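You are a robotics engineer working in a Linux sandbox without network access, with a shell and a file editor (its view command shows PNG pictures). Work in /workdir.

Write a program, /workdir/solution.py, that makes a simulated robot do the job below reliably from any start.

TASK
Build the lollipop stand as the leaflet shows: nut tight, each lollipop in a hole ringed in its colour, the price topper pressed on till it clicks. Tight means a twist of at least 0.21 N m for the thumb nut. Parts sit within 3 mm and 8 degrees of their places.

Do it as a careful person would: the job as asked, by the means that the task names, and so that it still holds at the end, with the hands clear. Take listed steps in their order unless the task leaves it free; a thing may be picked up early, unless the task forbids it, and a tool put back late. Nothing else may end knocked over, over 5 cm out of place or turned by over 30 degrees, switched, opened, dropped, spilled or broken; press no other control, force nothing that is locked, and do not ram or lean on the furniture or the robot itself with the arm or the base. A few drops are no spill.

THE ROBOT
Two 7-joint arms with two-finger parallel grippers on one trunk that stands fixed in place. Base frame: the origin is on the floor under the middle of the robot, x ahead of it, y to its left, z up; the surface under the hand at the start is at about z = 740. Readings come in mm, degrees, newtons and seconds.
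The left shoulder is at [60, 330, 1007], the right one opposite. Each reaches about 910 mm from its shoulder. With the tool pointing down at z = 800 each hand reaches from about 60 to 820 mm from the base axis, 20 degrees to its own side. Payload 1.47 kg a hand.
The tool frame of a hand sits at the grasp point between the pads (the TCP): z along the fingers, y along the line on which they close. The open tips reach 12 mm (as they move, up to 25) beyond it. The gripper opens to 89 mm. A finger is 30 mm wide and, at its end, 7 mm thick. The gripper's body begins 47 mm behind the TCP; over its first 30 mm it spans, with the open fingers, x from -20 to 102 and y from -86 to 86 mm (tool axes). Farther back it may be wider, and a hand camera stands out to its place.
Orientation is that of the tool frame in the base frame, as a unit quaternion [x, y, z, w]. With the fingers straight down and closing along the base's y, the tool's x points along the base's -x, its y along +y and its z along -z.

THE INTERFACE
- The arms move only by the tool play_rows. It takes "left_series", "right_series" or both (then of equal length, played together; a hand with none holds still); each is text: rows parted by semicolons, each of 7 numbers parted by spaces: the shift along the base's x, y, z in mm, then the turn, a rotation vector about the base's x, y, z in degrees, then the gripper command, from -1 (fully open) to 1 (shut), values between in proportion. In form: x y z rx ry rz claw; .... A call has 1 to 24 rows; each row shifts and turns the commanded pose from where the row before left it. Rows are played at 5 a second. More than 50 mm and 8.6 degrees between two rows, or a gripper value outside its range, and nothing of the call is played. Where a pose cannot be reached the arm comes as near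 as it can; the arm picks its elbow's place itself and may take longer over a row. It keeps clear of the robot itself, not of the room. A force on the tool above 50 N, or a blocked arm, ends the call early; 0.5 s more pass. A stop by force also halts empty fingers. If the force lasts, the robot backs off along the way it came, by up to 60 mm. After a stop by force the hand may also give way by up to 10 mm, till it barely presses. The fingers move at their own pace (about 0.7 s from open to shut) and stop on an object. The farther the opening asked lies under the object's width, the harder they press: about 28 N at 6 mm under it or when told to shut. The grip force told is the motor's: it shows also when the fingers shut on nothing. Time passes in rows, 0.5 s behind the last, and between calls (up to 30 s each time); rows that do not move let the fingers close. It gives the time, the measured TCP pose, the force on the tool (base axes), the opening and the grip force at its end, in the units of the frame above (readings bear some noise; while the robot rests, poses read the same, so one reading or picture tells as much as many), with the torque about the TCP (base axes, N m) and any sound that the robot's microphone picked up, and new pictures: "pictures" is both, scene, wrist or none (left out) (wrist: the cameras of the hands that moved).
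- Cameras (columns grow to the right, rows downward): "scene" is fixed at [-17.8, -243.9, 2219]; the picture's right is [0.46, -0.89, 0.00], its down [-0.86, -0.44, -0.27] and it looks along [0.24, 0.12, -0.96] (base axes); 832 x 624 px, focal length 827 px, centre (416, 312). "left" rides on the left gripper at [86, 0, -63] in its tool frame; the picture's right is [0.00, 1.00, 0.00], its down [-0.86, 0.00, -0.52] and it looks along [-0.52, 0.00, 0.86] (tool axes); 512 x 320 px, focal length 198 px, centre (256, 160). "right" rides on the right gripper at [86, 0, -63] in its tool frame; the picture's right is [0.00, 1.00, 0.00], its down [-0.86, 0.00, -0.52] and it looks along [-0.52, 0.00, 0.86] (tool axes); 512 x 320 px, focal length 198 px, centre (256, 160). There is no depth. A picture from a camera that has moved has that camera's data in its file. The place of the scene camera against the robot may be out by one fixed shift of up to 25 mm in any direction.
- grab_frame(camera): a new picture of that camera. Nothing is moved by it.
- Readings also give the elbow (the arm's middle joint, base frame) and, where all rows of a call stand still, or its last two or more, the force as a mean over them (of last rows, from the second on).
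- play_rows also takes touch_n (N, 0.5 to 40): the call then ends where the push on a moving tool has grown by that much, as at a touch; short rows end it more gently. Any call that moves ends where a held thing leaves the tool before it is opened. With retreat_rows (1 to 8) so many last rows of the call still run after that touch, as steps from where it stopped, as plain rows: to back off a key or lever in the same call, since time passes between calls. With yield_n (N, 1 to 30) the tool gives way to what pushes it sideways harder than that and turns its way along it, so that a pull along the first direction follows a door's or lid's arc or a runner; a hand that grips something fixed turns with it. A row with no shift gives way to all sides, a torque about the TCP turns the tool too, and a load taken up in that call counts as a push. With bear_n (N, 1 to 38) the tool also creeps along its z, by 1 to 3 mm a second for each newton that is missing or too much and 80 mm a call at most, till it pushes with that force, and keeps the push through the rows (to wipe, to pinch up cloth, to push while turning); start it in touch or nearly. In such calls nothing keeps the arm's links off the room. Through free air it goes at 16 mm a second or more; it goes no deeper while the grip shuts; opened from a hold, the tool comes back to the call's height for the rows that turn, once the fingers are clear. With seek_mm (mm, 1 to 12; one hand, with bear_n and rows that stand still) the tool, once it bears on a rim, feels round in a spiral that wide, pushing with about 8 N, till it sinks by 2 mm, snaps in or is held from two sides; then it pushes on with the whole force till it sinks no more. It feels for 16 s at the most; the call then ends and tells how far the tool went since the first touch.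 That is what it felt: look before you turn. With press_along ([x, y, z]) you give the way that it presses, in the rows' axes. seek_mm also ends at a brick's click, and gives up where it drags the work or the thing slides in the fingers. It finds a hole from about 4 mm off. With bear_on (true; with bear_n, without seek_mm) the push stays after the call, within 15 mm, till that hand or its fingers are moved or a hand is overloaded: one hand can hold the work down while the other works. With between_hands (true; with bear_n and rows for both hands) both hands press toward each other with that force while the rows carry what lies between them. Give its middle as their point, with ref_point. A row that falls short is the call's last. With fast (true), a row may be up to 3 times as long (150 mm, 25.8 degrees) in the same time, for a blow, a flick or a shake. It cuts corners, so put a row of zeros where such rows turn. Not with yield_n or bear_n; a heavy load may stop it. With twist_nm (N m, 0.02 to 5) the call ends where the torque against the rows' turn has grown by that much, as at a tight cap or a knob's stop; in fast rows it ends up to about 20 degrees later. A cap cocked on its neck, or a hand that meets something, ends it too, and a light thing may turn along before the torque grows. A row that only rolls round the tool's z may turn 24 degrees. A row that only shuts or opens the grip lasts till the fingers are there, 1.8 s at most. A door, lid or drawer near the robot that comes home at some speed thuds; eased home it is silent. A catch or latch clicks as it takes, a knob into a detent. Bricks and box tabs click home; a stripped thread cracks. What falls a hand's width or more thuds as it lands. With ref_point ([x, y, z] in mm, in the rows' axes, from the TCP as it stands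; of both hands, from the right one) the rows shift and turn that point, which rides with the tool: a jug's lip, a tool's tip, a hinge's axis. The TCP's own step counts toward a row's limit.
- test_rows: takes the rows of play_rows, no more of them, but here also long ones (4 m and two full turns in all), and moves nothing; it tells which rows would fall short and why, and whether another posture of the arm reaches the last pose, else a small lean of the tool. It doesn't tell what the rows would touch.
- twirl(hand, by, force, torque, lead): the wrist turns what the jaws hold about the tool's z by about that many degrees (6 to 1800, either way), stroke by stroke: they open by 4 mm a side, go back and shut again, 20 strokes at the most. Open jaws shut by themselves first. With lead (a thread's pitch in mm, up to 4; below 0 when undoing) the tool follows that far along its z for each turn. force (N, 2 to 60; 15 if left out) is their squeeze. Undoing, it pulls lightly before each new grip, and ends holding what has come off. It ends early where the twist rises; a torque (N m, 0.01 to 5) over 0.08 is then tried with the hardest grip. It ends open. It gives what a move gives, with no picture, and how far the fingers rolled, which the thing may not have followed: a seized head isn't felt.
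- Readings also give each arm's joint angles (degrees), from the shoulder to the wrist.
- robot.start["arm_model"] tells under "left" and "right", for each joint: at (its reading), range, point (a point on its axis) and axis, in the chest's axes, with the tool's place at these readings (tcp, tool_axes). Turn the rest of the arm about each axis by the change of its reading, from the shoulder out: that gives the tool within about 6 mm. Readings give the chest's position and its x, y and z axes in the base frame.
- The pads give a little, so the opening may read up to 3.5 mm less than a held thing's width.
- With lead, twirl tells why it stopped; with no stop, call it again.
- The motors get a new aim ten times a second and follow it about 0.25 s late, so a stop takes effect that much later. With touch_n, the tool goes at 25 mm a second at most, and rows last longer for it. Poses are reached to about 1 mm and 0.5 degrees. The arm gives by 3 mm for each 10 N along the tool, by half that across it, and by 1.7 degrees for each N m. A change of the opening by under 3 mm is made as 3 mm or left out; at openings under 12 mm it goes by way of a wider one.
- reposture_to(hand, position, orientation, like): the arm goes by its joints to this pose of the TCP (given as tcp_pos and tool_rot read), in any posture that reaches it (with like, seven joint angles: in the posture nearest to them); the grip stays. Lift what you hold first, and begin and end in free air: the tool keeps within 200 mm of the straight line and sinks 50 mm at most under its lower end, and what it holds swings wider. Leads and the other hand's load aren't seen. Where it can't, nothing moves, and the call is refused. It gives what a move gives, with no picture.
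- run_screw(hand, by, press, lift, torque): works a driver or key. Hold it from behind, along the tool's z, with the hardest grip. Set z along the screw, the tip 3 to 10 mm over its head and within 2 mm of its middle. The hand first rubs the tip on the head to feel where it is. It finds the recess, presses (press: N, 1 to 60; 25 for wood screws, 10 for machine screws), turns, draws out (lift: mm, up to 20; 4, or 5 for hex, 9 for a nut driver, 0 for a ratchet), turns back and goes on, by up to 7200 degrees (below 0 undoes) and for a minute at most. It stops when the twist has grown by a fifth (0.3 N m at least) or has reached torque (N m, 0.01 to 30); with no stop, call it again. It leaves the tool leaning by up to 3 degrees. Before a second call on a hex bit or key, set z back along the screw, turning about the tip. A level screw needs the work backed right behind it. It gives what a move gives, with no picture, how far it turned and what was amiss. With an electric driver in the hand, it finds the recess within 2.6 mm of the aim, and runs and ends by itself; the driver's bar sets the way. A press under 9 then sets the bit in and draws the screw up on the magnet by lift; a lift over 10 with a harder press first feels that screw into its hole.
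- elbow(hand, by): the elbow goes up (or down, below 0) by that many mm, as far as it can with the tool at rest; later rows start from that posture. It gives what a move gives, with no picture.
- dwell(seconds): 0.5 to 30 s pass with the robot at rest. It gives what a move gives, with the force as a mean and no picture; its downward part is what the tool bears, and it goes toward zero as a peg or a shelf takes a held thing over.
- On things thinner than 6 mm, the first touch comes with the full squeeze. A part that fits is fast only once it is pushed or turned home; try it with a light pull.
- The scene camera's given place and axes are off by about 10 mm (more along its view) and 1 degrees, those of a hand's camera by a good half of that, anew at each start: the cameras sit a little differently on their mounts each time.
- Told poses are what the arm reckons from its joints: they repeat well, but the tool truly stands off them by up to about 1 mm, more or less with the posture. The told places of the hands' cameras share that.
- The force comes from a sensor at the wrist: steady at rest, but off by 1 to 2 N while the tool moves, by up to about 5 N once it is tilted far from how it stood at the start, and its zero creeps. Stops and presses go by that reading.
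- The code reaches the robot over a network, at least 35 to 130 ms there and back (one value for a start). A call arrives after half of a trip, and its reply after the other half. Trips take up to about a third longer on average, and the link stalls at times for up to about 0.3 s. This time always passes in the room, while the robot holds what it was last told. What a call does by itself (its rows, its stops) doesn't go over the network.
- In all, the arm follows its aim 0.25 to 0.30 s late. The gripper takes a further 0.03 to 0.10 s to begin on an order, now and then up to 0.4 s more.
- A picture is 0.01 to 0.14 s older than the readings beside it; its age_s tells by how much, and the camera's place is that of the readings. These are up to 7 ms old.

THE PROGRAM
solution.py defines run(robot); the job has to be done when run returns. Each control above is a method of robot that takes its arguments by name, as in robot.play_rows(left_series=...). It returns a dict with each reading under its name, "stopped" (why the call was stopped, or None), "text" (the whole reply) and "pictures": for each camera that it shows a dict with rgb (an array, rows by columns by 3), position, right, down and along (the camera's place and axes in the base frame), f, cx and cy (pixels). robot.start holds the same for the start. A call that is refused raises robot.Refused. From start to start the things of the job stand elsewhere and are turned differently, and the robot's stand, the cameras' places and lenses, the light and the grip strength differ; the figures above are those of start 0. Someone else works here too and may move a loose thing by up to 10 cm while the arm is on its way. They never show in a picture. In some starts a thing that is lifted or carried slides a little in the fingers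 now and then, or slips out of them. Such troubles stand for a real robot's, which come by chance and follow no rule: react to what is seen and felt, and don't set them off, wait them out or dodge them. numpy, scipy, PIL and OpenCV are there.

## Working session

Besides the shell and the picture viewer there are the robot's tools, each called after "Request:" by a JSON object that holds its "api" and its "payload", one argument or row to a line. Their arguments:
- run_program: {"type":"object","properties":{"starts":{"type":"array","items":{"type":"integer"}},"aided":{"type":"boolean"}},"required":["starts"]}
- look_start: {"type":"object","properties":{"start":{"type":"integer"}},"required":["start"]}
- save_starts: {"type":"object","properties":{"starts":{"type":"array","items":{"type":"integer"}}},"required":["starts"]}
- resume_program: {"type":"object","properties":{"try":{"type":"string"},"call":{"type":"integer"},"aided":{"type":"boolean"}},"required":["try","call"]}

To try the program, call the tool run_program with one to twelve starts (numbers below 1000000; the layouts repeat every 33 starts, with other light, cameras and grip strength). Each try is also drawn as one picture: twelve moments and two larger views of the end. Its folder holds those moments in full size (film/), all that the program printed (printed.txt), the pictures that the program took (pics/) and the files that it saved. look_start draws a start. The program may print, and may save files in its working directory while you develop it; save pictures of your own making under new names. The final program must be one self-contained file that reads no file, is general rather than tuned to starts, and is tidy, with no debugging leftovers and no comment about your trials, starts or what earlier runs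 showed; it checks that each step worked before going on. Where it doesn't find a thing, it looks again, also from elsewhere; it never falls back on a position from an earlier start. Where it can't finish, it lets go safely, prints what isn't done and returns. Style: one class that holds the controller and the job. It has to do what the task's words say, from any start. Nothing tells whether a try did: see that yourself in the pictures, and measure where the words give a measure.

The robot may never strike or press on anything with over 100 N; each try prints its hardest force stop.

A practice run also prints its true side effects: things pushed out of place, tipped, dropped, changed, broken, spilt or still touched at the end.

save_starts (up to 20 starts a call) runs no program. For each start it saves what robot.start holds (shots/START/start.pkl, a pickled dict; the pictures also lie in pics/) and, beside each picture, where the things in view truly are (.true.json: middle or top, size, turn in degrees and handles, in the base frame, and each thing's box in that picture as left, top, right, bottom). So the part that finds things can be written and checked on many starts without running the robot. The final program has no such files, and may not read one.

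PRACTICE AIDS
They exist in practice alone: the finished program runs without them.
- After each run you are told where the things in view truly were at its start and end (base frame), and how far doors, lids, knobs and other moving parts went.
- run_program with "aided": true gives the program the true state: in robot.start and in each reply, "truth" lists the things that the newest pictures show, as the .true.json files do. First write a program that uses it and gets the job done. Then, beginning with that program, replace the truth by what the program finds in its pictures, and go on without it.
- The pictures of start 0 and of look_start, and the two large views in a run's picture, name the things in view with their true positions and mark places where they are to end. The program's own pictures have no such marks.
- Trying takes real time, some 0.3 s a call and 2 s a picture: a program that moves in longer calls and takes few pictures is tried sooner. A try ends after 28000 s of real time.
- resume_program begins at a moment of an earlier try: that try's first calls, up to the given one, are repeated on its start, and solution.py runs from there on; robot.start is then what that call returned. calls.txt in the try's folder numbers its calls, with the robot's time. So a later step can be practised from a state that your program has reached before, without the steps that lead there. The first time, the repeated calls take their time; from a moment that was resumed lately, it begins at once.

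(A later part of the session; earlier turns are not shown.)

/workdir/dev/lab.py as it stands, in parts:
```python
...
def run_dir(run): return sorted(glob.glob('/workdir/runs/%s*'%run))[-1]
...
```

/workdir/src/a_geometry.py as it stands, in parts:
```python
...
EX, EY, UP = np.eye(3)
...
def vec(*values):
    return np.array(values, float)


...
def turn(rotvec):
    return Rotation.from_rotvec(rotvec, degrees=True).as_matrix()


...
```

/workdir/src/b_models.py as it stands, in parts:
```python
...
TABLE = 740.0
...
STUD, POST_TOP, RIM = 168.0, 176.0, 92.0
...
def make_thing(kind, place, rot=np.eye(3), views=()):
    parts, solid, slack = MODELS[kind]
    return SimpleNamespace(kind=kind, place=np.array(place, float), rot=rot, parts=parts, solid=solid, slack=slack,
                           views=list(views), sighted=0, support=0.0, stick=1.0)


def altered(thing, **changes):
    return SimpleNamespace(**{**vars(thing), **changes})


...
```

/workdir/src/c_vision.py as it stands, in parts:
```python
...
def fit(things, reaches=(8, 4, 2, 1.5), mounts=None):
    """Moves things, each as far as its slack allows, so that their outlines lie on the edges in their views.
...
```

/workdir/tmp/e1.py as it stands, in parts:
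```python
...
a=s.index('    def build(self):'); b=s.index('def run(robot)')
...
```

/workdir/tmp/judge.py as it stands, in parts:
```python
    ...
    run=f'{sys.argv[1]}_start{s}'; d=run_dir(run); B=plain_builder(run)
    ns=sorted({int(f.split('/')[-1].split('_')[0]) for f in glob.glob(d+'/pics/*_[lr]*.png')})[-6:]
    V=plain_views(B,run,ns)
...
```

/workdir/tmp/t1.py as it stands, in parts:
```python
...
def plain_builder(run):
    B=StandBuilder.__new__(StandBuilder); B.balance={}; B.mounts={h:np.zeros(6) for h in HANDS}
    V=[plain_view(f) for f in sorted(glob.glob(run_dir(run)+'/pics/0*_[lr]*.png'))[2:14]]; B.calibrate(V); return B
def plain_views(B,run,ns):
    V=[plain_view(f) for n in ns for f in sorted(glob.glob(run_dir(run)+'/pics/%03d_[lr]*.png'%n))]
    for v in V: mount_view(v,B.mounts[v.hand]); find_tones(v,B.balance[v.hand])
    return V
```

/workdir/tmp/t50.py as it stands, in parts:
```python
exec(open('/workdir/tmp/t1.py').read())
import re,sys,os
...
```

Request:
{"api": "run_program", "payload": {
  "starts": [244,245,246,247,248,249,250,251,252,253,254,255]
}}

```text
start 244: the program ran to its end; ended at 1493 s after 773 calls; force stops 0; side effects: none; picture: runs/067_start244/film.png
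truly, at the start (base frame, mm): stand foot middle [593.0, -77.0, 828.0], turned -154.0 degrees; large tier middle [545.0, 179.0, 761.0], turned -89.0 degrees; small tier middle [794.0, 295.0, 759.0], turned -158.0 degrees; spacer middle [366.0, 239.0, 751.0], turned 57.0 degrees; spacer middle [606.0, 421.0, 751.0], turned 51.0 degrees; collar middle [435.0, 330.0, 744.0], turned 101.0 degrees; red lollipop middle [354.0, -512.0, 748.0], turned -84.0 degrees; red lollipop middle [747.0, -478.0, 748.0], turned -48.0 degrees; red lollipop middle [371.0, -309.0, 748.0], turned 138.0 degrees; red lollipop middle [615.0, -517.0, 748.0], turned 134.0 degrees; green lollipop middle [461.0, -330.0, 748.0], turned -119.0 degrees; green lollipop middle [548.0, -210.0, 748.0], turned 69.0 degrees; green lollipop middle [290.0, -369.0, 746.0], turned 103.0 degrees; green lollipop middle [423.0, -178.0, 748.0], turned 1.0 degrees; yellow lollipop middle [350.0, -95.0, 748.0], turned -82.0 degrees; yellow lollipop middle [646.0, -546.0, 748.0], turned 63.0 degrees
truly, at the end (base frame, mm): large tier middle [593.0, -77.0, 799.0], turned -65.0 degrees; small tier middle [593.0, -77.0, 861.0], turned -155.0 degrees; collar middle [593.0, -77.0, 884.0], turned 100.0 degrees; red lollipop middle [663.0, -41.0, 829.0], turned 115.0 degrees; red lollipop middle [626.0, -147.0, 829.0], turned 28.0 degrees; red lollipop middle [523.0, -108.0, 829.0], turned -58.0 degrees; red lollipop middle [560.0, -8.0, 829.0], turned 42.0 degrees; green lollipop middle [619.0, -5.0, 829.0], turned 150.0 degrees; green lollipop middle [567.0, -149.0, 829.0], turned -14.0 degrees; green lollipop middle [520.0, -53.0, 829.0], turned -117.0 degrees; green lollipop middle [666.0, -102.0, 829.0],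 turned 72.0 degrees; yellow lollipop middle [605.0, -36.0, 893.0], turned 44.0 degrees; yellow lollipop middle [581.0, -119.0, 893.0], turned 16.0 degrees; yellow lollipop middle [556.0, -61.0, 893.0], turned -42.0 degrees; yellow lollipop middle [629.0, -90.0, 893.0], turned 39.0 degrees; thumb nut middle [593.0, -77.0, 896.0], turned -10.0 degrees
The stand is built.

start 245: the program ran to its end; ended at 1382 s after 742 calls; force stops 0; side effects: none; picture: runs/067_start245/film.png
truly, at the start (base frame, mm): stand foot middle [488.0, 81.0, 828.0], turned -30.0 degrees; large tier middle [521.0, 403.0, 761.0], turned -92.0 degrees; small tier middle [385.0, 633.0, 759.0], turned 39.0 degrees; spacer middle [752.0, 440.0, 751.0], turned 0.0 degrees; spacer middle [306.0, 283.0, 751.0], turned 5.0 degrees; collar middle [561.0, 250.0, 744.0], turned 140.0 degrees; red lollipop middle [476.0, -335.0, 748.0], turned 174.0 degrees; red lollipop middle [323.0, -94.0, 748.0], turned -91.0 degrees; red lollipop middle [686.0, -266.0, 748.0], turned 137.0 degrees; red lollipop middle [278.0, -51.0, 748.0], turned 138.0 degrees; green lollipop middle [244.0, 46.0, 748.0], turned -10.0 degrees; green lollipop middle [379.0, -342.0, 748.0], turned -29.0 degrees; green lollipop middle [522.0, -348.0, 748.0], turned -112.0 degrees; green lollipop middle [601.0, -30.0, 748.0], turned -9.0 degrees; yellow lollipop middle [610.0, -93.0, 748.0], turned -62.0 degrees; yellow lollipop middle [647.0, -178.0, 748.0], turned -5.0 degrees
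truly, at the end (base frame, mm): stand foot middle [488.0, 82.0, 828.0], turned -30.0 degrees; large tier middle [488.0, 81.0, 799.0], turned -120.0 degrees; small tier middle [489.0, 81.0, 861.0], turned 60.0 degrees; collar middle [489.0, 81.0, 884.0], turned 140.0 degrees; red lollipop middle [421.0, 120.0, 829.0], turned 111.0 degrees; red lollipop middle [554.0, 43.0, 829.0], turned 60.0 degrees; red lollipop middle [450.0, 15.0, 829.0], turned -31.0 degrees; red lollipop middle [527.0, 149.0, 829.0], turned 151.0 degrees; green lollipop middle [562.0, 102.0, 829.0], turned 165.0 degrees; green lollipop middle [467.0, 155.0, 829.0], turned -157.0 degrees; green lollipop middle [508.0, 7.0, 829.0], turned 30.0 degrees; green lollipop middle [414.0, 63.0, 829.0], turned -77.0 degrees; yellow lollipop middle [531.0, 96.0, 893.0], turned 45.0 degrees; yellow lollipop middle [497.0, 37.0, 893.0], turned 130.0 degrees; yellow lollipop middle [481.0, 123.0, 893.0], turned 76.0 degrees; yellow lollipop middle [451.0, 70.0, 893.0], turned 168.0 degrees
Setback: the fingers did not close on the large tier.
The stand is built.

start 246: the program ran to its end; ended at 1593 s after 822 calls; force stops 0; side effects: none; picture: runs/067_start246/film.png
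truly, at the start (base frame, mm): stand foot middle [497.0, -27.0, 828.0], turned -64.0 degrees; large tier middle [592.0, 197.0, 761.0], turned 97.0 degrees; small tier middle [644.0, 424.0, 759.0], turned 173.0 degrees; spacer middle [813.0, 365.0, 751.0], turned 134.0 degrees; spacer middle [387.0, 347.0, 751.0], turned -98.0 degrees; collar middle [365.0, 82.0, 744.0], turned -118.0 degrees; red lollipop middle [571.0, -449.0, 748.0], turned 49.0 degrees; red lollipop middle [391.0, -403.0, 748.0], turned -77.0 degrees; red lollipop middle [753.0, -237.0, 748.0], turned -108.0 degrees; red lollipop middle [657.0, -246.0, 748.0], turned -71.0 degrees; green lollipop middle [498.0, -425.0, 748.0], turned 28.0 degrees; green lollipop middle [702.0, -205.0, 748.0], turned -96.0 degrees; green lollipop middle [448.0, -471.0, 748.0], turned 152.0 degrees; green lollipop middle [438.0, -176.0, 748.0], turned 81.0 degrees; yellow lollipop middle [678.0, -64.0, 748.0], turned -112.0 degrees; yellow lollipop middle [510.0, -239.0, 748.0], turned 41.0 degrees
truly, at the end (base frame, mm): stand foot middle [497.0, -27.0, 828.0], turned -64.0 degrees; large tier middle [497.0, -27.0, 799.0], turned 113.0 degrees; small tier middle [497.0, -27.0, 860.0], turned -159.0 degrees; collar middle [498.0, -27.0, 884.0], turned -123.0 degrees; red lollipop middle [567.0, 6.0, 829.0], turned 108.0 degrees; red lollipop middle [466.0, 43.0, 829.0], turned -165.0 degrees; red lollipop middle [427.0, -58.0, 829.0], turned -112.0 degrees; red lollipop middle [529.0, -98.0, 829.0], turned 15.0 degrees; green lollipop middle [571.0, -57.0, 829.0], turned 55.0 degrees; green lollipop middle [525.0, 45.0, 829.0], turned 147.0 degrees; green lollipop middle [469.0, -100.0, 829.0], turned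 -34.0 degrees; green lollipop middle [427.0, 4.0, 829.0], turned -120.0 degrees; yellow lollipop middle [482.0, -63.0, 893.0], turned -46.0 degrees; yellow lollipop middle [515.0, 8.0, 893.0], turned 35.0 degrees; yellow lollipop middle [460.0, -10.0, 893.0], turned -53.0 degrees; yellow lollipop middle [535.0, -40.0, 893.0], turned 84.0 degrees
Setback: the small tier has slipped out of the left hand.
Setback: the red has slipped out of the right hand.
Setback: the yellow has slipped out of the left hand.
The stand is built.

start 247: the program ran to its end; ended at 1523 s after 806 calls; force stops 0; side effects: none; picture: runs/067_start247/film.png
truly, at the start (base frame, mm): stand foot middle [521.0, 18.0, 828.0], turned -174.0 degrees; large tier middle [508.0, 256.0, 761.0], turned -91.0 degrees; small tier middle [449.0, 443.0, 759.0], turned -110.0 degrees; spacer middle [664.0, 384.0, 751.0], turned 97.0 degrees; spacer middle [669.0, 327.0, 751.0], turned 61.0 degrees; collar middle [375.0, 56.0, 744.0], turned -93.0 degrees; red lollipop middle [458.0, -104.0, 748.0], turned 32.0 degrees; red lollipop middle [346.0, -292.0, 748.0], turned -171.0 degrees; red lollipop middle [432.0, -553.0, 748.0], turned 85.0 degrees; red lollipop middle [311.0, -567.0, 748.0], turned 169.0 degrees; green lollipop middle [308.0, -166.0, 748.0], turned -16.0 degrees; green lollipop middle [516.0, -121.0, 748.0], turned 73.0 degrees; green lollipop middle [250.0, -245.0, 748.0], turned 46.0 degrees; green lollipop middle [371.0, -392.0, 767.0], turned 10.0 degrees; yellow lollipop middle [415.0, -491.0, 765.0], turned -30.0 degrees; yellow lollipop middle [633.0, -209.0, 748.0], turned -23.0 degrees
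truly, at the end (base frame, mm): stand foot middle [521.0, 18.0, 828.0], turned -174.0 degrees; large tier middle [521.0, 18.0, 799.0], turned -84.0 degrees; small tier middle [521.0, 18.0, 861.0], turned -84.0 degrees; collar middle [521.0, 18.0, 884.0], turned -94.0 degrees; red lollipop middle [445.0, 10.0, 829.0], turned -84.0 degrees; red lollipop middle [516.0, 95.0, 829.0], turned 179.0 degrees; red lollipop middle [597.0, 28.0, 829.0], turned 96.0 degrees; red lollipop middle [531.0, -58.0, 829.0], turned 3.0 degrees; green lollipop middle [462.0, 67.0, 829.0], turned -146.0 degrees; green lollipop middle [475.0, -42.0, 829.0], turned -40.0 degrees; green lollipop middle [579.0, -32.0, 829.0], turned 58.0 degrees; green lollipop middle [573.0, 76.0, 829.0], turned -167.0 degrees; yellow lollipop middle [556.0, -7.0, 893.0], turned 61.0 degrees; yellow lollipop middle [490.0, 47.0, 893.0], turned -28.0 degrees; yellow lollipop middle [546.0, 51.0, 893.0], turned 26.0 degrees; yellow lollipop middle [497.0, -13.0, 893.0], turned -46.0 degrees
Setback: the fingers did not close on the green.
Setback: the fingers met something on their way to the topper.
Setback: the fingers met something on their way to the topper.
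The stand is built.

start 248: the program ran to its end; ended at 1577 s after 829 calls; force stops 0; side effects: none; picture: runs/067_start248/film.png
truly, at the start (base frame, mm): stand foot middle [431.0, 121.0, 828.0], turned -86.0 degrees; large tier middle [624.0, 253.0, 761.0], turned -93.0 degrees; small tier middle [608.0, 471.0, 759.0], turned -78.0 degrees; spacer middle [785.0, 430.0, 751.0], turned 137.0 degrees; spacer middle [418.0, 456.0, 751.0], turned 78.0 degrees; collar middle [371.0, 295.0, 744.0], turned 81.0 degrees; red lollipop middle [372.0, -22.0, 748.0], turned -135.0 degrees; red lollipop middle [561.0, 7.0, 748.0], turned 3.0 degrees; red lollipop middle [564.0, -406.0, 748.0], turned 69.0 degrees; red lollipop middle [696.0, -24.0, 748.0], turned 32.0 degrees; green lollipop middle [678.0, -208.0, 748.0], turned -168.0 degrees; green lollipop middle [453.0, -392.0, 748.0], turned 59.0 degrees; green lollipop middle [504.0, -176.0, 748.0], turned -127.0 degrees; green lollipop middle [716.0, 4.0, 748.0], turned -162.0 degrees; yellow lollipop middle [672.0, -93.0, 748.0], turned 39.0 degrees; yellow lollipop middle [382.0, -370.0, 748.0], turned 44.0 degrees
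truly, at the end (base frame, mm): stand foot middle [431.0, 121.0, 828.0], turned -86.0 degrees; large tier middle [432.0, 122.0, 799.0], turned -88.0 degrees; small tier middle [432.0, 122.0, 861.0], turned -87.0 degrees; collar middle [432.0, 121.0, 884.0], turned 81.0 degrees; red lollipop middle [429.0, 198.0, 829.0], turned -179.0 degrees; red lollipop middle [434.0, 45.0, 829.0], turned 2.0 degrees; red lollipop middle [355.0, 118.0, 829.0], turned -103.0 degrees; red lollipop middle [509.0, 124.0, 829.0], turned 101.0 degrees; green lollipop middle [373.0, 172.0, 829.0], turned -123.0 degrees; green lollipop middle [484.0, 178.0, 829.0], turned 131.0 degrees; green lollipop middle [488.0, 69.0, 829.0], turned 38.0 degrees; green lollipop middle [379.0, 66.0, 829.0], turned 69.0 degrees; yellow lollipop middle [459.0, 156.0, 893.0], turned 15.0 degrees; yellow lollipop middle [460.0, 96.0, 893.0], turned -132.0 degrees; yellow lollipop middle [405.0, 88.0, 893.0], turned 61.0 degrees; yellow lollipop middle [397.0, 149.0, 893.0], turned 118.0 degrees
Setback: the green has slipped out of the left hand.
Setback: the green has slipped out of the right hand.
Setback: the green has slipped out of the right hand.
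Setback: the yellow has slipped out of the right hand.
Setback: the topper has slipped out of the right hand.
The stand is built.

start 249: the program ran to its end; ended at 1472 s after 747 calls; force stops 0; side effects: none; picture: runs/067_start249/film.png
truly, at the start (base frame, mm): stand foot middle [546.0, 236.0, 828.0], turned 66.0 degrees; large tier middle [540.0, 435.0, 761.0], turned -90.0 degrees; small tier middle [354.0, 351.0, 759.0], turned -126.0 degrees; spacer middle [365.0, 687.0, 751.0], turned 154.0 degrees; spacer middle [766.0, 414.0, 751.0], turned 170.0 degrees; collar middle [403.0, 107.0, 744.0], turned -120.0 degrees; red lollipop middle [316.0, -202.0, 748.0], turned 17.0 degrees; red lollipop middle [614.0, -56.0, 748.0], turned -32.0 degrees; red lollipop middle [412.0, -100.0, 748.0], turned 66.0 degrees; red lollipop middle [639.0, 75.0, 748.0], turned 0.0 degrees; green lollipop middle [374.0, -56.0, 748.0], turned 76.0 degrees; green lollipop middle [515.0, 28.0, 748.0], turned 101.0 degrees; green lollipop middle [703.0, -279.0, 748.0], turned 47.0 degrees; green lollipop middle [543.0, -62.0, 756.0], turned -41.0 degrees; yellow lollipop middle [553.0, -246.0, 759.0], turned 67.0 degrees; yellow lollipop middle [291.0, -101.0, 748.0], turned -154.0 degrees
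truly, at the end (base frame, mm): large tier middle [547.0, 236.0, 799.0], turned -113.0 degrees; small tier middle [546.0, 236.0, 861.0], turned -113.0 degrees; collar middle [546.0, 236.0, 884.0], turned -121.0 degrees; red lollipop middle [618.0, 207.0, 829.0], turned 61.0 degrees; red lollipop middle [576.0, 307.0, 829.0], turned 147.0 degrees; red lollipop middle [471.0, 270.0, 829.0], turned 73.0 degrees; red lollipop middle [517.0, 165.0, 829.0], turned -21.0 degrees; green lollipop middle [475.0, 207.0, 829.0], turned -64.0 degrees; green lollipop middle [622.0, 263.0, 829.0], turned 105.0 degrees; green lollipop middle [576.0, 165.0, 829.0], turned 15.0 degrees; green lollipop middle [515.0, 306.0, 829.0], turned -81.0 degrees; yellow lollipop middle [585.0, 253.0, 893.0], turned 43.0 degrees; yellow lollipop middle [507.0, 224.0, 893.0], turned -14.0 degrees; yellow lollipop middle [562.0, 200.0, 893.0], turned 1.0 degrees; yellow lollipop middle [527.0, 274.0, 893.0], turned 76.0 degrees; thumb nut middle [546.0, 236.0, 896.0], turned 58.0 degrees
The stand is built.

start 250: the program ran to its end; ended at 1355 s after 723 calls; force stops 0; side effects: none; picture: runs/067_start250/film.png
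truly, at the start (base frame, mm): stand foot middle [499.0, 187.0, 828.0], turned -97.0 degrees; large tier middle [583.0, 396.0, 761.0], turned 97.0 degrees; small tier middle [450.0, 707.0, 759.0], turned -176.0 degrees; spacer middle [672.0, 533.0, 751.0], turned 81.0 degrees; spacer middle [428.0, 561.0, 751.0], turned 27.0 degrees; collar middle [405.0, 411.0, 744.0], turned 0.0 degrees; red lollipop middle [447.0, -78.0, 748.0], turned 176.0 degrees; red lollipop middle [445.0, 105.0, 748.0], turned 26.0 degrees; red lollipop middle [641.0, -91.0, 748.0], turned -88.0 degrees; red lollipop middle [551.0, -261.0, 748.0], turned -69.0 degrees; green lollipop middle [331.0, -172.0, 748.0], turned -10.0 degrees; green lollipop middle [697.0, -233.0, 748.0], turned 140.0 degrees; green lollipop middle [629.0, 111.0, 748.0], turned 88.0 degrees; green lollipop middle [340.0, -74.0, 748.0], turned 159.0 degrees; yellow lollipop middle [385.0, 15.0, 748.0], turned 5.0 degrees; yellow lollipop middle [288.0, -13.0, 748.0], turned 29.0 degrees
truly, at the end (base frame, mm): stand foot middle [499.0, 187.0, 828.0], turned -97.0 degrees; large tier middle [499.0, 187.0, 799.0], turned 83.0 degrees; small tier middle [499.0, 187.0, 861.0], turned 173.0 degrees; collar middle [499.0, 187.0, 884.0], turned -1.0 degrees; red lollipop middle [575.0, 178.0, 829.0], turned 77.0 degrees; red lollipop middle [508.0, 263.0, 829.0], turned 165.0 degrees; red lollipop middle [490.0, 110.0, 829.0], turned -39.0 degrees; red lollipop middle [416.0, 195.0, 829.0], turned 127.0 degrees; green lollipop middle [448.0, 245.0, 829.0], turned -51.0 degrees; green lollipop middle [549.0, 128.0, 829.0], turned 20.0 degrees; green lollipop middle [439.0, 138.0, 829.0], turned -54.0 degrees;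 green lollipop middle [558.0, 237.0, 829.0], turned 130.0 degrees; yellow lollipop middle [532.0, 217.0, 893.0], turned 1.0 degrees; yellow lollipop middle [468.0, 162.0, 893.0], turned -28.0 degrees; yellow lollipop middle [526.0, 156.0, 893.0], turned -24.0 degrees; yellow lollipop middle [474.0, 222.0, 893.0], turned -23.0 degrees
The stand is built.

start 251: the program ran to its end; ended at 1404 s after 735 calls; force stops 0; side effects: none; picture: runs/067_start251/film.png
truly, at the start (base frame, mm): stand foot middle [408.0, -49.0, 828.0], turned 179.0 degrees; large tier middle [525.0, 236.0, 761.0], turned -92.0 degrees; small tier middle [418.0, 531.0, 759.0], turned 170.0 degrees; spacer middle [671.0, 369.0, 751.0], turned -169.0 degrees; spacer middle [676.0, 246.0, 751.0], turned -29.0 degrees; collar middle [300.0, 146.0, 744.0], turned 107.0 degrees; red lollipop middle [390.0, -202.0, 748.0], turned -144.0 degrees; red lollipop middle [246.0, -501.0, 748.0], turned -172.0 degrees; red lollipop middle [705.0, -440.0, 748.0], turned -12.0 degrees; red lollipop middle [308.0, -522.0, 748.0], turned 169.0 degrees; green lollipop middle [357.0, -264.0, 748.0], turned 69.0 degrees; green lollipop middle [557.0, -252.0, 748.0], turned 163.0 degrees; green lollipop middle [678.0, -309.0, 748.0], turned 119.0 degrees; green lollipop middle [319.0, -222.0, 748.0], turned 157.0 degrees; yellow lollipop middle [572.0, -352.0, 748.0], turned -92.0 degrees; yellow lollipop middle [289.0, -152.0, 748.0], turned 164.0 degrees
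truly, at the end (base frame, mm): stand foot middle [408.0, -49.0, 828.0], turned 178.0 degrees; large tier middle [408.0, -49.0, 799.0], turned -91.0 degrees; small tier middle [408.0, -49.0, 861.0], turned 176.0 degrees; collar middle [407.0, -49.0, 884.0], turned 106.0 degrees; red lollipop middle [410.0, 28.0, 829.0], turned -171.0 degrees; red lollipop middle [486.0, -51.0, 829.0], turned 90.0 degrees; red lollipop middle [328.0, -47.0, 829.0], turned -74.0 degrees; red lollipop middle [406.0, -126.0, 829.0], turned -12.0 degrees; green lollipop middle [352.0, 10.0, 829.0], turned -136.0 degrees; green lollipop middle [351.0, -100.0, 829.0], turned -46.0 degrees; green lollipop middle [464.0, 4.0, 829.0], turned 134.0 degrees; green lollipop middle [460.0, -105.0, 829.0], turned 44.0 degrees; yellow lollipop middle [439.0, -19.0, 893.0], turned -49.0 degrees; yellow lollipop middle [433.0, -79.0, 893.0], turned 31.0 degrees; yellow lollipop middle [374.0, -74.0, 893.0], turned 35.0 degrees; yellow lollipop middle [382.0, -15.0, 893.0], turned -33.0 degrees
Setback: the red has slipped out of the right hand.
The stand is built.

start 252: the program ran to its end; ended at 1254 s after 695 calls; force stops 0; side effects: none; picture: runs/067_start252/film.png
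truly, at the start (base frame, mm): stand foot middle [419.0, 106.0, 828.0], turned 35.0 degrees; large tier middle [453.0, 399.0, 761.0], turned 5.0 degrees; small tier middle [363.0, 595.0, 759.0], turned -7.0 degrees; spacer middle [593.0, 473.0, 751.0], turned 84.0 degrees; spacer middle [604.0, 362.0, 751.0], turned -9.0 degrees; collar middle [620.0, 253.0, 744.0], turned 66.0 degrees; red lollipop middle [311.0, -156.0, 748.0], turned 117.0 degrees; red lollipop middle [501.0, -307.0, 748.0], turned -61.0 degrees; red lollipop middle [639.0, -55.0, 748.0], turned -53.0 degrees; red lollipop middle [711.0, -260.0, 748.0], turned -41.0 degrees; green lollipop middle [480.0, -153.0, 748.0], turned 94.0 degrees; green lollipop middle [291.0, -218.0, 748.0], turned -17.0 degrees; green lollipop middle [419.0, -27.0, 748.0], turned -80.0 degrees; green lollipop middle [672.0, -133.0, 748.0], turned -180.0 degrees; yellow lollipop middle [313.0, -72.0, 748.0], turned -10.0 degrees; yellow lollipop middle [362.0, -326.0, 748.0], turned -117.0 degrees
truly, at the end (base frame, mm): stand foot middle [419.0, 106.0, 828.0], turned 35.0 degrees; large tier middle [419.0, 107.0, 799.0], turned 36.0 degrees; small tier middle [418.0, 107.0, 861.0], turned 36.0 degrees; collar middle [418.0, 107.0, 884.0], turned 65.0 degrees; red lollipop middle [467.0, 46.0, 829.0], turned 29.0 degrees; red lollipop middle [371.0, 167.0, 829.0], turned -144.0 degrees; red lollipop middle [480.0, 153.0, 829.0], turned 119.0 degrees; red lollipop middle [356.0, 61.0, 829.0], turned -39.0 degrees; green lollipop middle [496.0, 95.0, 829.0], turned 74.0 degrees; green lollipop middle [340.0, 115.0, 829.0], turned -112.0 degrees; green lollipop middle [409.0, 30.0, 829.0], turned 1.0 degrees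; green lollipop middle [427.0, 183.0, 829.0], turned 158.0 degrees; yellow lollipop middle [376.0, 114.0, 893.0], turned 136.0 degrees; yellow lollipop middle [415.0, 68.0, 893.0], turned -45.0 degrees; yellow lollipop middle [422.0, 149.0, 893.0], turned 74.0 degrees; yellow lollipop middle [457.0, 104.0, 893.0], turned 149.0 degrees
The stand is built.

start 253: the program ran to its end; ended at 1708 s after 867 calls; force stops 0; side effects: none; picture: runs/067_start253/film.png
truly, at the start (base frame, mm): stand foot middle [504.0, 84.0, 828.0], turned 144.0 degrees; large tier middle [550.0, 312.0, 761.0], turned 173.0 degrees; small tier middle [334.0, 404.0, 759.0], turned -11.0 degrees; spacer middle [378.0, 570.0, 751.0], turned 24.0 degrees; spacer middle [462.0, 499.0, 751.0], turned 170.0 degrees; collar middle [354.0, 187.0, 744.0], turned -26.0 degrees; red lollipop middle [509.0, -44.0, 748.0], turned 65.0 degrees; red lollipop middle [348.0, -261.0, 748.0], turned 123.0 degrees; red lollipop middle [431.0, -267.0, 748.0], turned 101.0 degrees; red lollipop middle [248.0, -416.0, 748.0], turned 175.0 degrees; green lollipop middle [345.0, -182.0, 748.0], turned -165.0 degrees; green lollipop middle [446.0, -42.0, 748.0], turned -36.0 degrees; green lollipop middle [613.0, -138.0, 748.0], turned -59.0 degrees; green lollipop middle [657.0, -409.0, 748.0], turned -39.0 degrees; yellow lollipop middle [431.0, -434.0, 748.0], turned -115.0 degrees; yellow lollipop middle [265.0, -218.0, 748.0], turned -160.0 degrees
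truly, at the end (base frame, mm): stand foot middle [455.0, 171.0, 828.0], turned 144.0 degrees; large tier middle [456.0, 171.0, 799.0], turned 144.0 degrees; small tier middle [455.0, 171.0, 861.0], turned -35.0 degrees; spacer middle [456.0, 171.0, 831.0], turned 168.0 degrees; collar middle [456.0, 171.0, 884.0], turned -26.0 degrees; red lollipop middle [413.0, 108.0, 829.0], turned -72.0 degrees; red lollipop middle [392.0, 214.0, 829.0], turned -162.0 degrees; red lollipop middle [521.0, 120.0, 829.0], turned 62.0 degrees; red lollipop middle [499.0, 235.0, 829.0], turned 143.0 degrees; green lollipop middle [539.0, 181.0, 829.0], turned 99.0 degrees; green lollipop middle [447.0, 247.0, 829.0], turned -171.0 degrees; green lollipop middle [374.0, 155.0, 829.0], turned -99.0 degrees; green lollipop middle [471.0, 90.0, 829.0], turned -4.0 degrees; yellow lollipop middle [493.0, 179.0, 893.0], turned 132.0 degrees; yellow lollipop middle [465.0, 133.0, 893.0], turned -44.0 degrees; yellow lollipop middle [410.0, 166.0, 893.0], turned -8.0 degrees
Setback: the yellow has slipped out of the left hand.
Setback: the yellow has slipped out of the left hand.
The stand is built.

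start 254: the program ran to its end; ended at 1324 s after 707 calls; force stops 0; side effects: none; picture: runs/067_start254/film.png
truly, at the start (base frame, mm): stand foot middle [437.0, 184.0, 828.0], turned -9.0 degrees; large tier middle [577.0, 389.0, 761.0], turned -91.0 degrees; small tier middle [432.0, 626.0, 759.0], turned 108.0 degrees; spacer middle [356.0, 417.0, 751.0], turned -173.0 degrees; spacer middle [702.0, 294.0, 751.0], turned 88.0 degrees; collar middle [651.0, 536.0, 744.0], turned -159.0 degrees; red lollipop middle [309.0, -276.0, 748.0], turned 45.0 degrees; red lollipop middle [393.0, 50.0, 748.0], turned 68.0 degrees; red lollipop middle [652.0, 24.0, 748.0], turned -149.0 degrees; red lollipop middle [594.0, -154.0, 748.0], turned -108.0 degrees; green lollipop middle [433.0, -338.0, 748.0], turned 29.0 degrees; green lollipop middle [421.0, -7.0, 748.0], turned -49.0 degrees; green lollipop middle [732.0, -110.0, 748.0], turned -124.0 degrees; green lollipop middle [465.0, 38.0, 748.0], turned 62.0 degrees; yellow lollipop middle [594.0, 0.0, 748.0], turned -130.0 degrees; yellow lollipop middle [592.0, -331.0, 748.0], turned 142.0 degrees
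truly, at the end (base frame, mm): stand foot middle [437.0, 184.0, 828.0], turned -9.0 degrees; large tier middle [438.0, 184.0, 799.0], turned -99.0 degrees; small tier middle [438.0, 184.0, 861.0], turned 81.0 degrees; collar middle [437.0, 184.0, 884.0], turned -158.0 degrees; red lollipop middle [425.0, 105.0, 829.0], turned -16.0 degrees; red lollipop middle [362.0, 195.0, 829.0], turned -142.0 degrees; red lollipop middle [450.0, 262.0, 829.0], turned 165.0 degrees; red lollipop middle [520.0, 174.0, 829.0], turned 70.0 degrees; green lollipop middle [503.0, 236.0, 829.0], turned 113.0 degrees; green lollipop middle [483.0, 122.0, 829.0], turned 44.0 degrees; green lollipop middle [376.0, 139.0, 829.0], turned -49.0 degrees; green lollipop middle [392.0, 247.0, 829.0], turned -161.0 degrees; yellow lollipop middle [403.0, 162.0, 893.0], turned 44.0 degrees; yellow lollipop middle [412.0, 214.0, 893.0], turned 123.0 degrees; yellow lollipop middle [463.0, 154.0, 893.0], turned -30.0 degrees; yellow lollipop middle [472.0, 213.0, 893.0], turned 1.0 degrees
The stand is built.

start 255: the program ran to its end; ended at 1372 s after 689 calls; force stops 0; side effects: none; picture: runs/067_start255/film.png
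truly, at the start (base frame, mm): stand foot middle [553.0, 66.0, 828.0], turned 2.0 degrees; large tier middle [579.0, 293.0, 761.0], turned 0.0 degrees; small tier middle [393.0, 452.0, 759.0], turned -99.0 degrees; spacer middle [437.0, 189.0, 751.0], turned 52.0 degrees; spacer middle [573.0, 452.0, 751.0], turned -154.0 degrees; collar middle [358.0, 216.0, 744.0], turned 3.0 degrees; red lollipop middle [369.0, -427.0, 748.0], turned -103.0 degrees; red lollipop middle [683.0, -139.0, 748.0], turned -85.0 degrees; red lollipop middle [365.0, -263.0, 748.0], turned 140.0 degrees; red lollipop middle [747.0, -169.0, 748.0], turned 56.0 degrees; green lollipop middle [429.0, -67.0, 748.0], turned 4.0 degrees; green lollipop middle [328.0, -130.0, 748.0], turned 58.0 degrees; green lollipop middle [426.0, -202.0, 748.0], turned -116.0 degrees; green lollipop middle [671.0, -313.0, 767.0], turned 96.0 degrees; yellow lollipop middle [284.0, -39.0, 748.0], turned 163.0 degrees; yellow lollipop middle [578.0, -78.0, 748.0], turned 170.0 degrees
truly, at the end (base frame, mm): large tier middle [553.0, 67.0, 799.0], turned 0.0 degrees; small tier middle [553.0, 67.0, 861.0], turned -92.0 degrees; collar middle [553.0, 67.0, 884.0], turned 5.0 degrees; red lollipop middle [550.0, -10.0, 829.0], turned 0.0 degrees; red lollipop middle [554.0, 143.0, 829.0], turned 180.0 degrees; red lollipop middle [476.0, 66.0, 829.0], turned -105.0 degrees; red lollipop middle [630.0, 65.0, 829.0], turned 113.0 degrees; green lollipop middle [499.0, 13.0, 829.0], turned -45.0 degrees; green lollipop middle [605.0, 10.0, 829.0], turned 55.0 degrees; green lollipop middle [499.0, 121.0, 829.0], turned -135.0 degrees; green lollipop middle [608.0, 121.0, 829.0], turned 136.0 degrees;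 yellow lollipop middle [521.0, 41.0, 893.0], turned 30.0 degrees; yellow lollipop middle [522.0, 96.0, 893.0], turned 104.0 degrees; yellow lollipop middle [579.0, 33.0, 893.0], turned 136.0 degrees; yellow lollipop middle [582.0, 92.0, 893.0], turned 134.0 degrees; thumb nut middle [553.0, 67.0, 896.0], turned 45.0 degrees
Setback: the fingers did not close on the large tier.
The stand is built.
```

```bash
cd /workdir && cmp solution.py runs/067_start255/solution.py && echo same && python tmp/judge.py 067 "244:593,-77 245:488,82 246:497,-27 247:521,18 248:431,121 249:546,236 250:499,187 251:408,-49 252:419,106 253:455,171 254:437,184 255:553,67"
```

```text
same
244 socket off seat [-0.5 -0.8 -2.5] tilt 0.4 support 0.52
245 socket off seat [ 0.8  0.3 -2.4] tilt 0.6 support 0.53
246 socket off seat [ 0.8 -1.3 -1.8] tilt 0.8 support 0.45
247 socket off seat [ 0.3  0.4 -2.6] tilt 0.5 support 0.44
248 socket off seat [ 1.3  0.6 -2.6] tilt 1.7 support 0.43
249 socket off seat [ 0.5 -0.2 -1.9] tilt 0.2 support 0.53
250 socket off seat [ 0.6 -0.1 -1.8] tilt 0.5 support 0.48
251 socket off seat [ 0.6 -0.1 -2.1] tilt 0.2 support 0.53
252 socket off seat [-0.   0.8 -2.5] tilt 1.0 support 0.46
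253 socket off seat [ 1.2  2.4 -0.8] tilt 1.5 support 0.45
254 socket off seat [ 0.7 -0.7 -3.6] tilt 0.8 support 0.44
255 socket off seat [-0.1  0.1 -3.3] tilt 0.7 support 0.42
```

View /workdir/tmp/a.png

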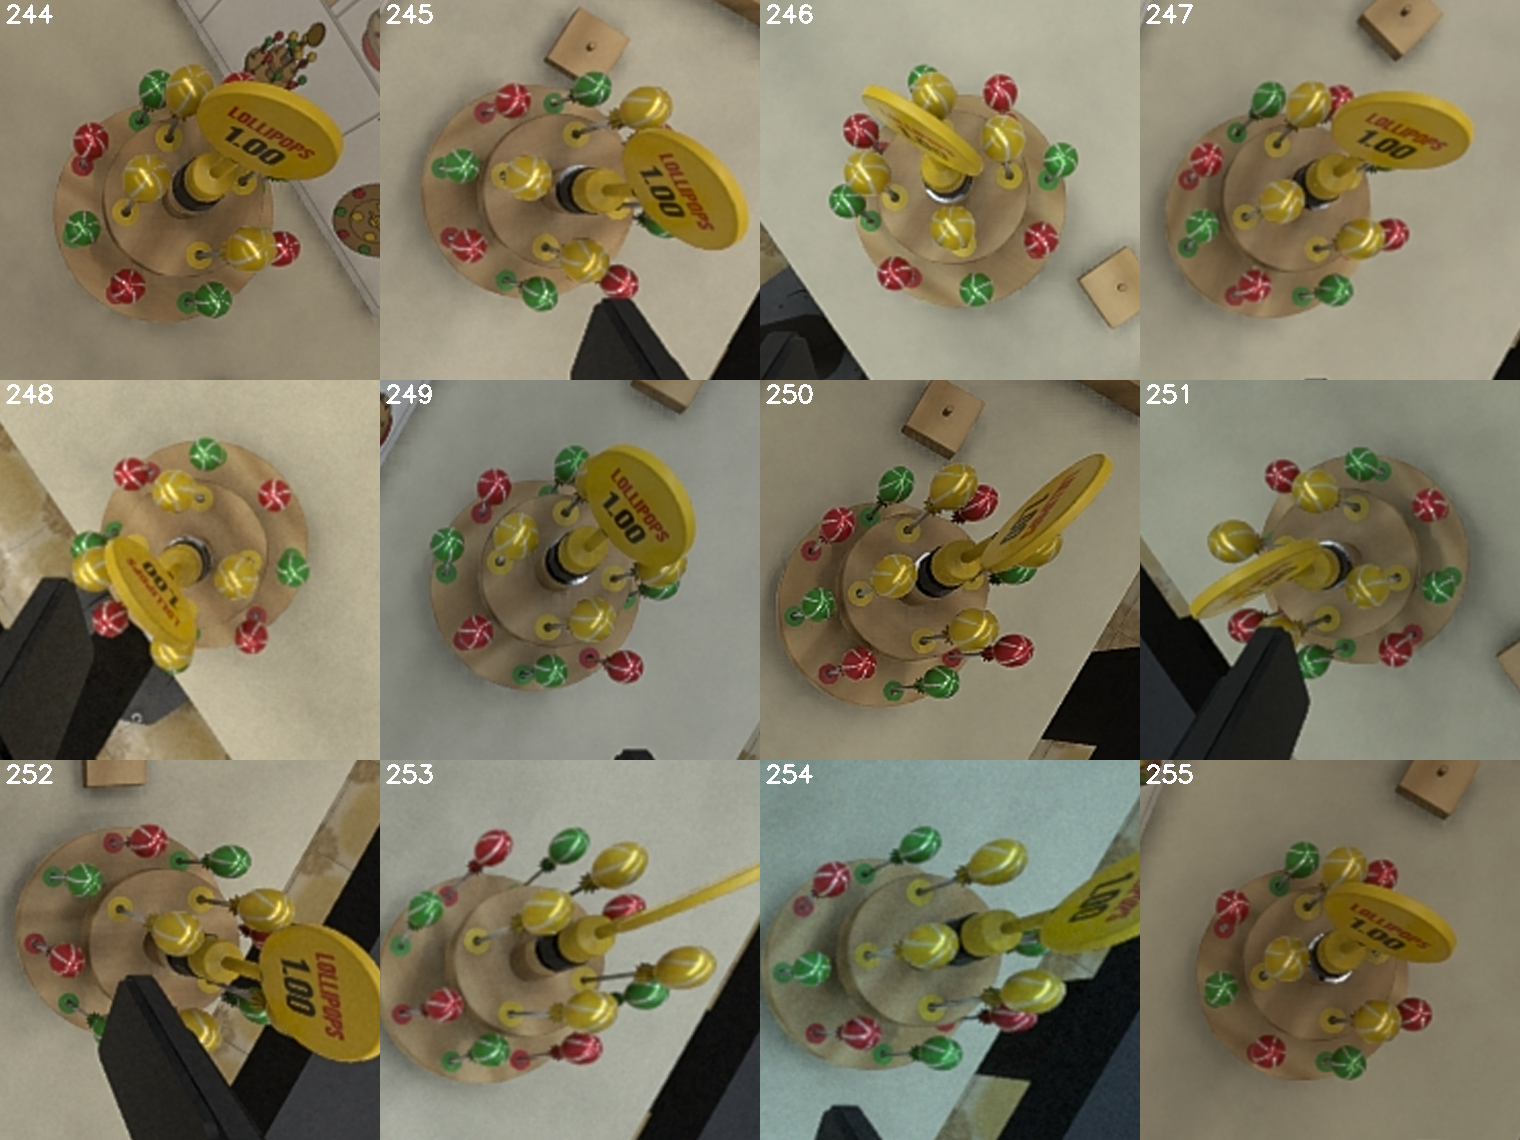

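View /workdir/runs/067_start253/film.png

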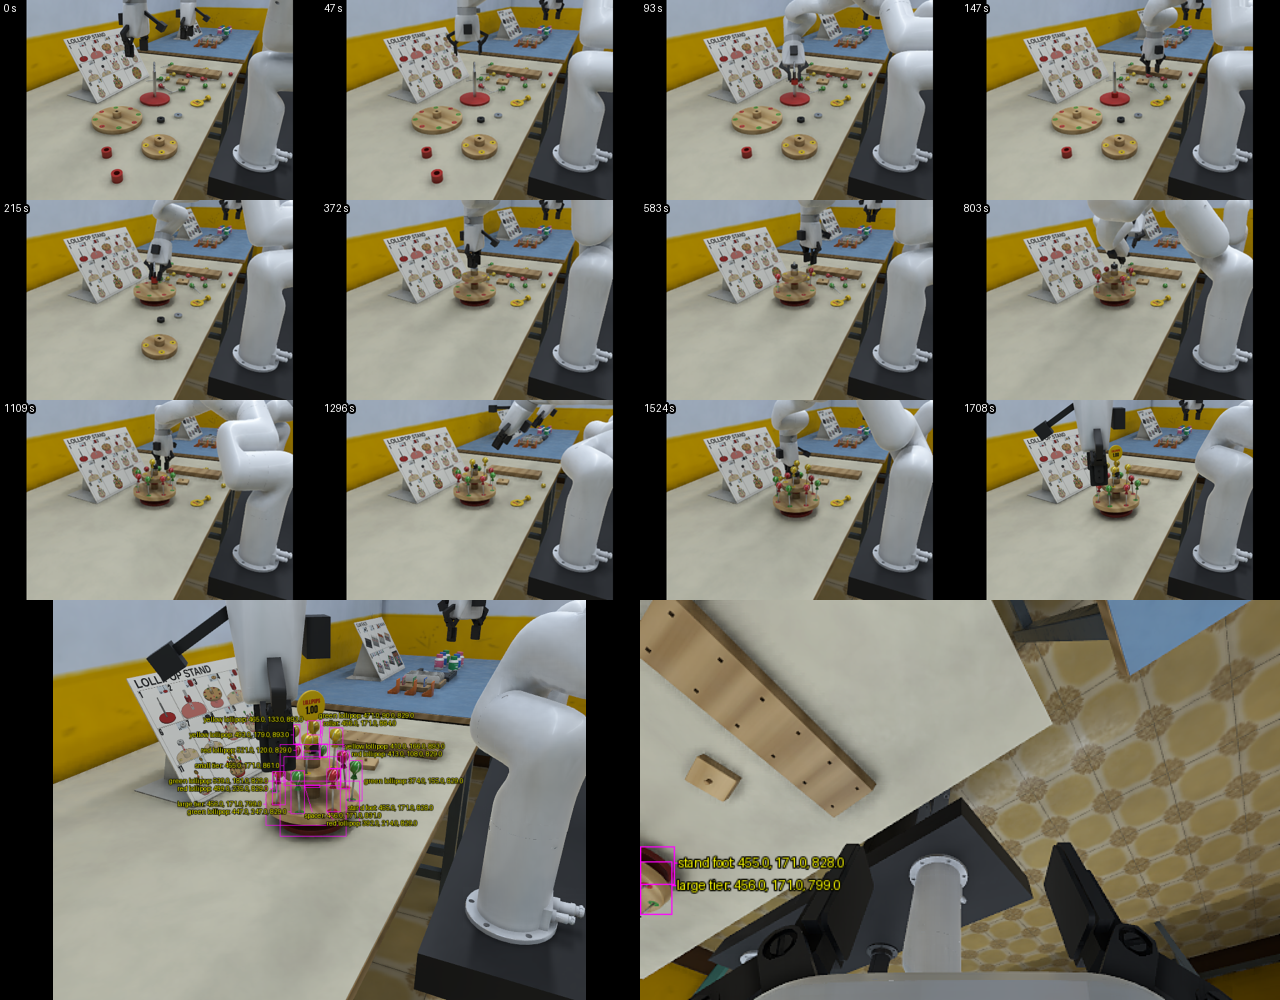

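```bash
cd /workdir && python - <<'E'
exec(open('/workdir/tmp/t1.py').read())
import os
for s,(x,y),yl,ys in ((253,(455.5,171),144,-35),(246,(497,-27),113,-159),(254,(437.5,184),-99,81),(250,(499,187),83,173)):
    run=f'067_start{s}'; d=run_dir(run); B=plain_builder(run)
    ns=sorted({int(f.split('/')[-1].split('_')[0]) for f in glob.glob(d+'/pics/*_[lr]*.png')})[-6:]
    V=plain_views(B,run,ns)
    fix=vec(.3,.3,.05,.02,.02,.5)
    marks=[altered(make_thing(k,vec(x,y,TABLE+z),turn(a*UP),V),slack=fix) for k,z,a in (('large tier',38,yl),('small tier',102,ys))]
    fit(marks,(5,3,2,1.5),B.mounts)
    fits=[fit([altered(make_thing('topper',vec(x,y,TABLE+STUD+2),turn(a*UP),V),slack=vec(.02,.02,30,.02,.02,30))],(10,7,5,3,2)) for a in range(0,180,20)]
    t=max(fits,key=lambda t:t.support); print(s,(t.place-vec(x,y,TABLE+STUD)).round(1),'%.2f'%t.support)
d=run_dir('067_start253')
fs=sorted(glob.glob(d+'/pics/*_[lr]*.png'),key=lambda f:int(os.path.basename(f).split('_')[0]))
sel=[f for f in fs if 690<int(os.path.basename(f).split('_')[0])<830]
print(' '.join(os.path.basename(f)[:-4].replace('_left','l').replace('_right','r') for f in sel))
E
```

```text
253 [-0.   0.  -2.9] 0.34
246 [ 0.  -0.  -1.8] 0.48
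254 [-0.   0.  -2.9] 0.46
250 [ 0. -0. -3.] 0.44
692l 692r 693l 693r 694r 694l 695r 695l 696l 696r 701l 703l 706l 708l 713l 718l 722r 724r 726r 728r 734r 739r 744r 756r 756l 768l 769l 776l 790r 793r 795r 797r 800r 802r 804r 806r 812l 826r 826l
```

```bash
cd /workdir && python - <<'E'
import cv2,numpy as np
ns=['701_left','703_left','708_left','722_right','724_right','726_right','728_right','790_right','806_right']
ims=[cv2.imread(f'runs/067_start253/pics/{n}.png') for n in ns]
for im,n in zip(ims,ns): cv2.putText(im,n,(5,20),0,0.6,(255,255,255),2)
cv2.imwrite('tmp/a.png',np.vstack([np.hstack(ims[i:i+3]) for i in (0,3,6)]))
E
cat runs/067_start*/printed.txt | grep Setback | sed -E 's/the (red|green|yellow) /the lollipop /; s/(left|right) hand/hand/' | sort | uniq -c; grep -l slipped runs/067_start*/printed.txt | wc -l; grep -n "#" solution.py | grep -v "# ---" | cut -c1-150; grep -c "^class" solution.py; grep -n "print(" solution.py | cut -c1-120
```

```text
      1 Setback: the fingers did not close on the green.
      2 Setback: the fingers did not close on the large tier.
      2 Setback: the fingers met something on their way to the topper.
      9 Setback: the lollipop has slipped out of the hand.
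      1 Setback: the small tier has slipped out of the hand.
      1 Setback: the topper has slipped out of the hand.
4
257:# The small round parts, which may tip onto their rims when they fall: radius and height.
268:# How far a fit may move a thing: along x, y and z, and about them.
285:# Each kind's parts as they look, its solid, and its slack. Upright things have their origin on the table,
286:# a lollipop in its head with z along the stick, the topper in its socket's mouth with z toward the sign.
575:# How each kind is searched for: its tone, the heights and outline at which that shows, and the turns to try.
853:# How far over a part's base the finger tips keep: clear of a tier's plate, and of the collar once the nut is down.
1259:# The parts in the leaflet's order, each with its seat's height over the table and the tool's leans that clear the post.
1265:# How far a held lollipop's head may be off its known place: as taken, and once its tip has felt the tier.
1268:# Passes over the table: x, the cameras' yaw, and the left hand's y at each stop; the right hand keeps 600 from it.
1278:# Pictures that give a fit or a plan nothing to work with count as a setback too.
2
2312:                print(f"Setback: {trouble}.")
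2367:                print(f"Stopping: {trouble}.")
2368:        print("Not done: " + "; ".join(self.undone()) + "." if self.undone() else "The stand is built.")
```

View /workdir/tmp/a.png

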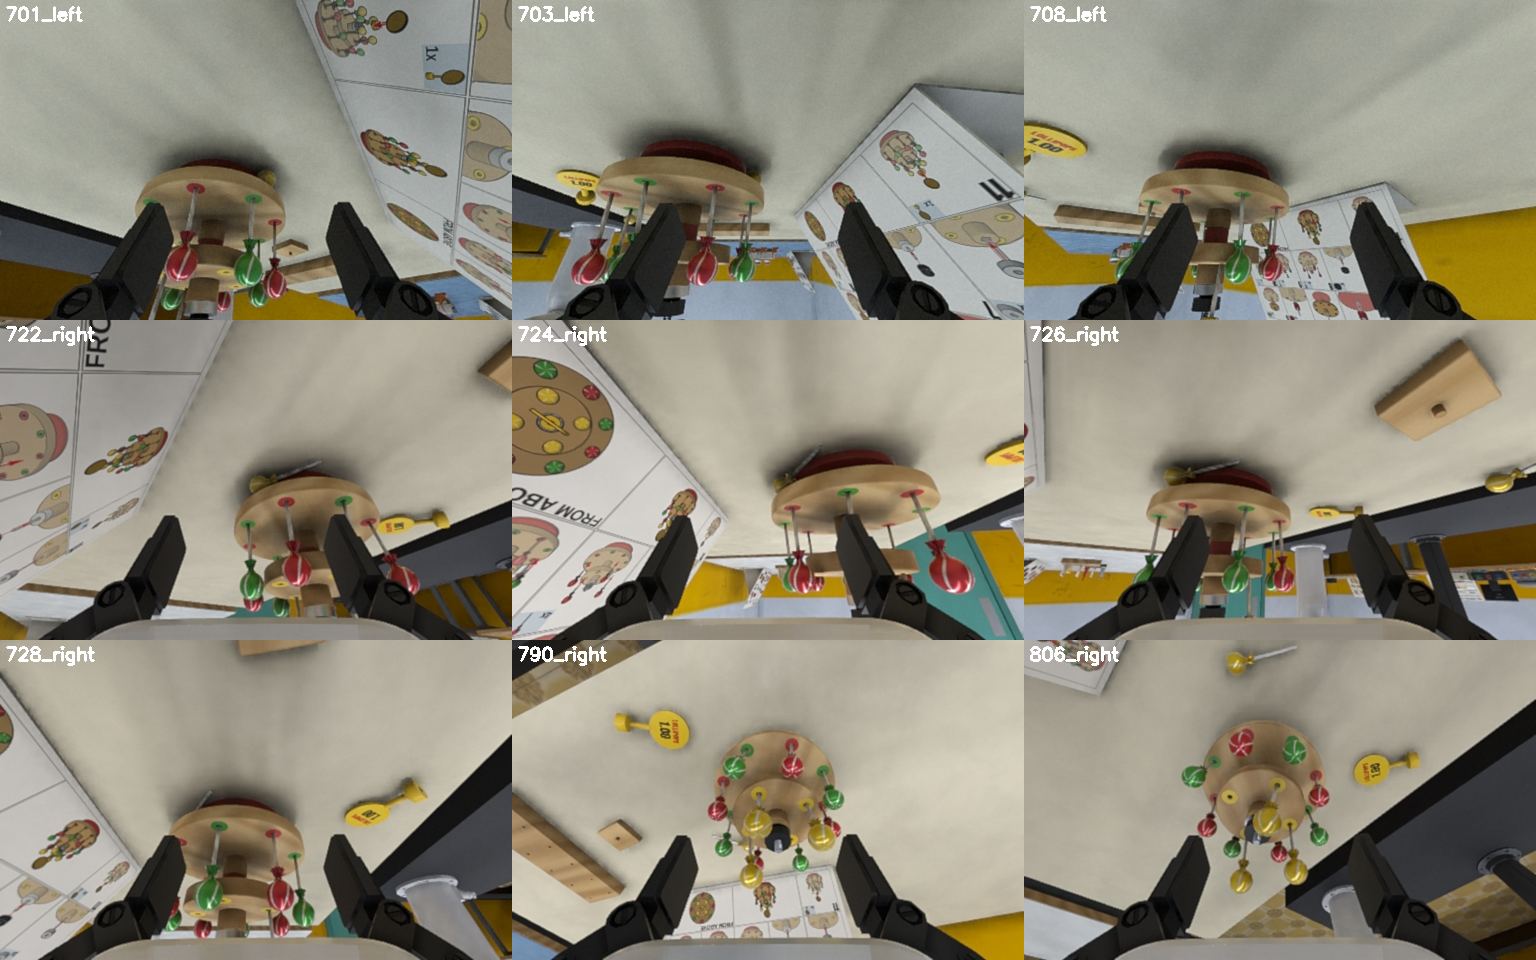

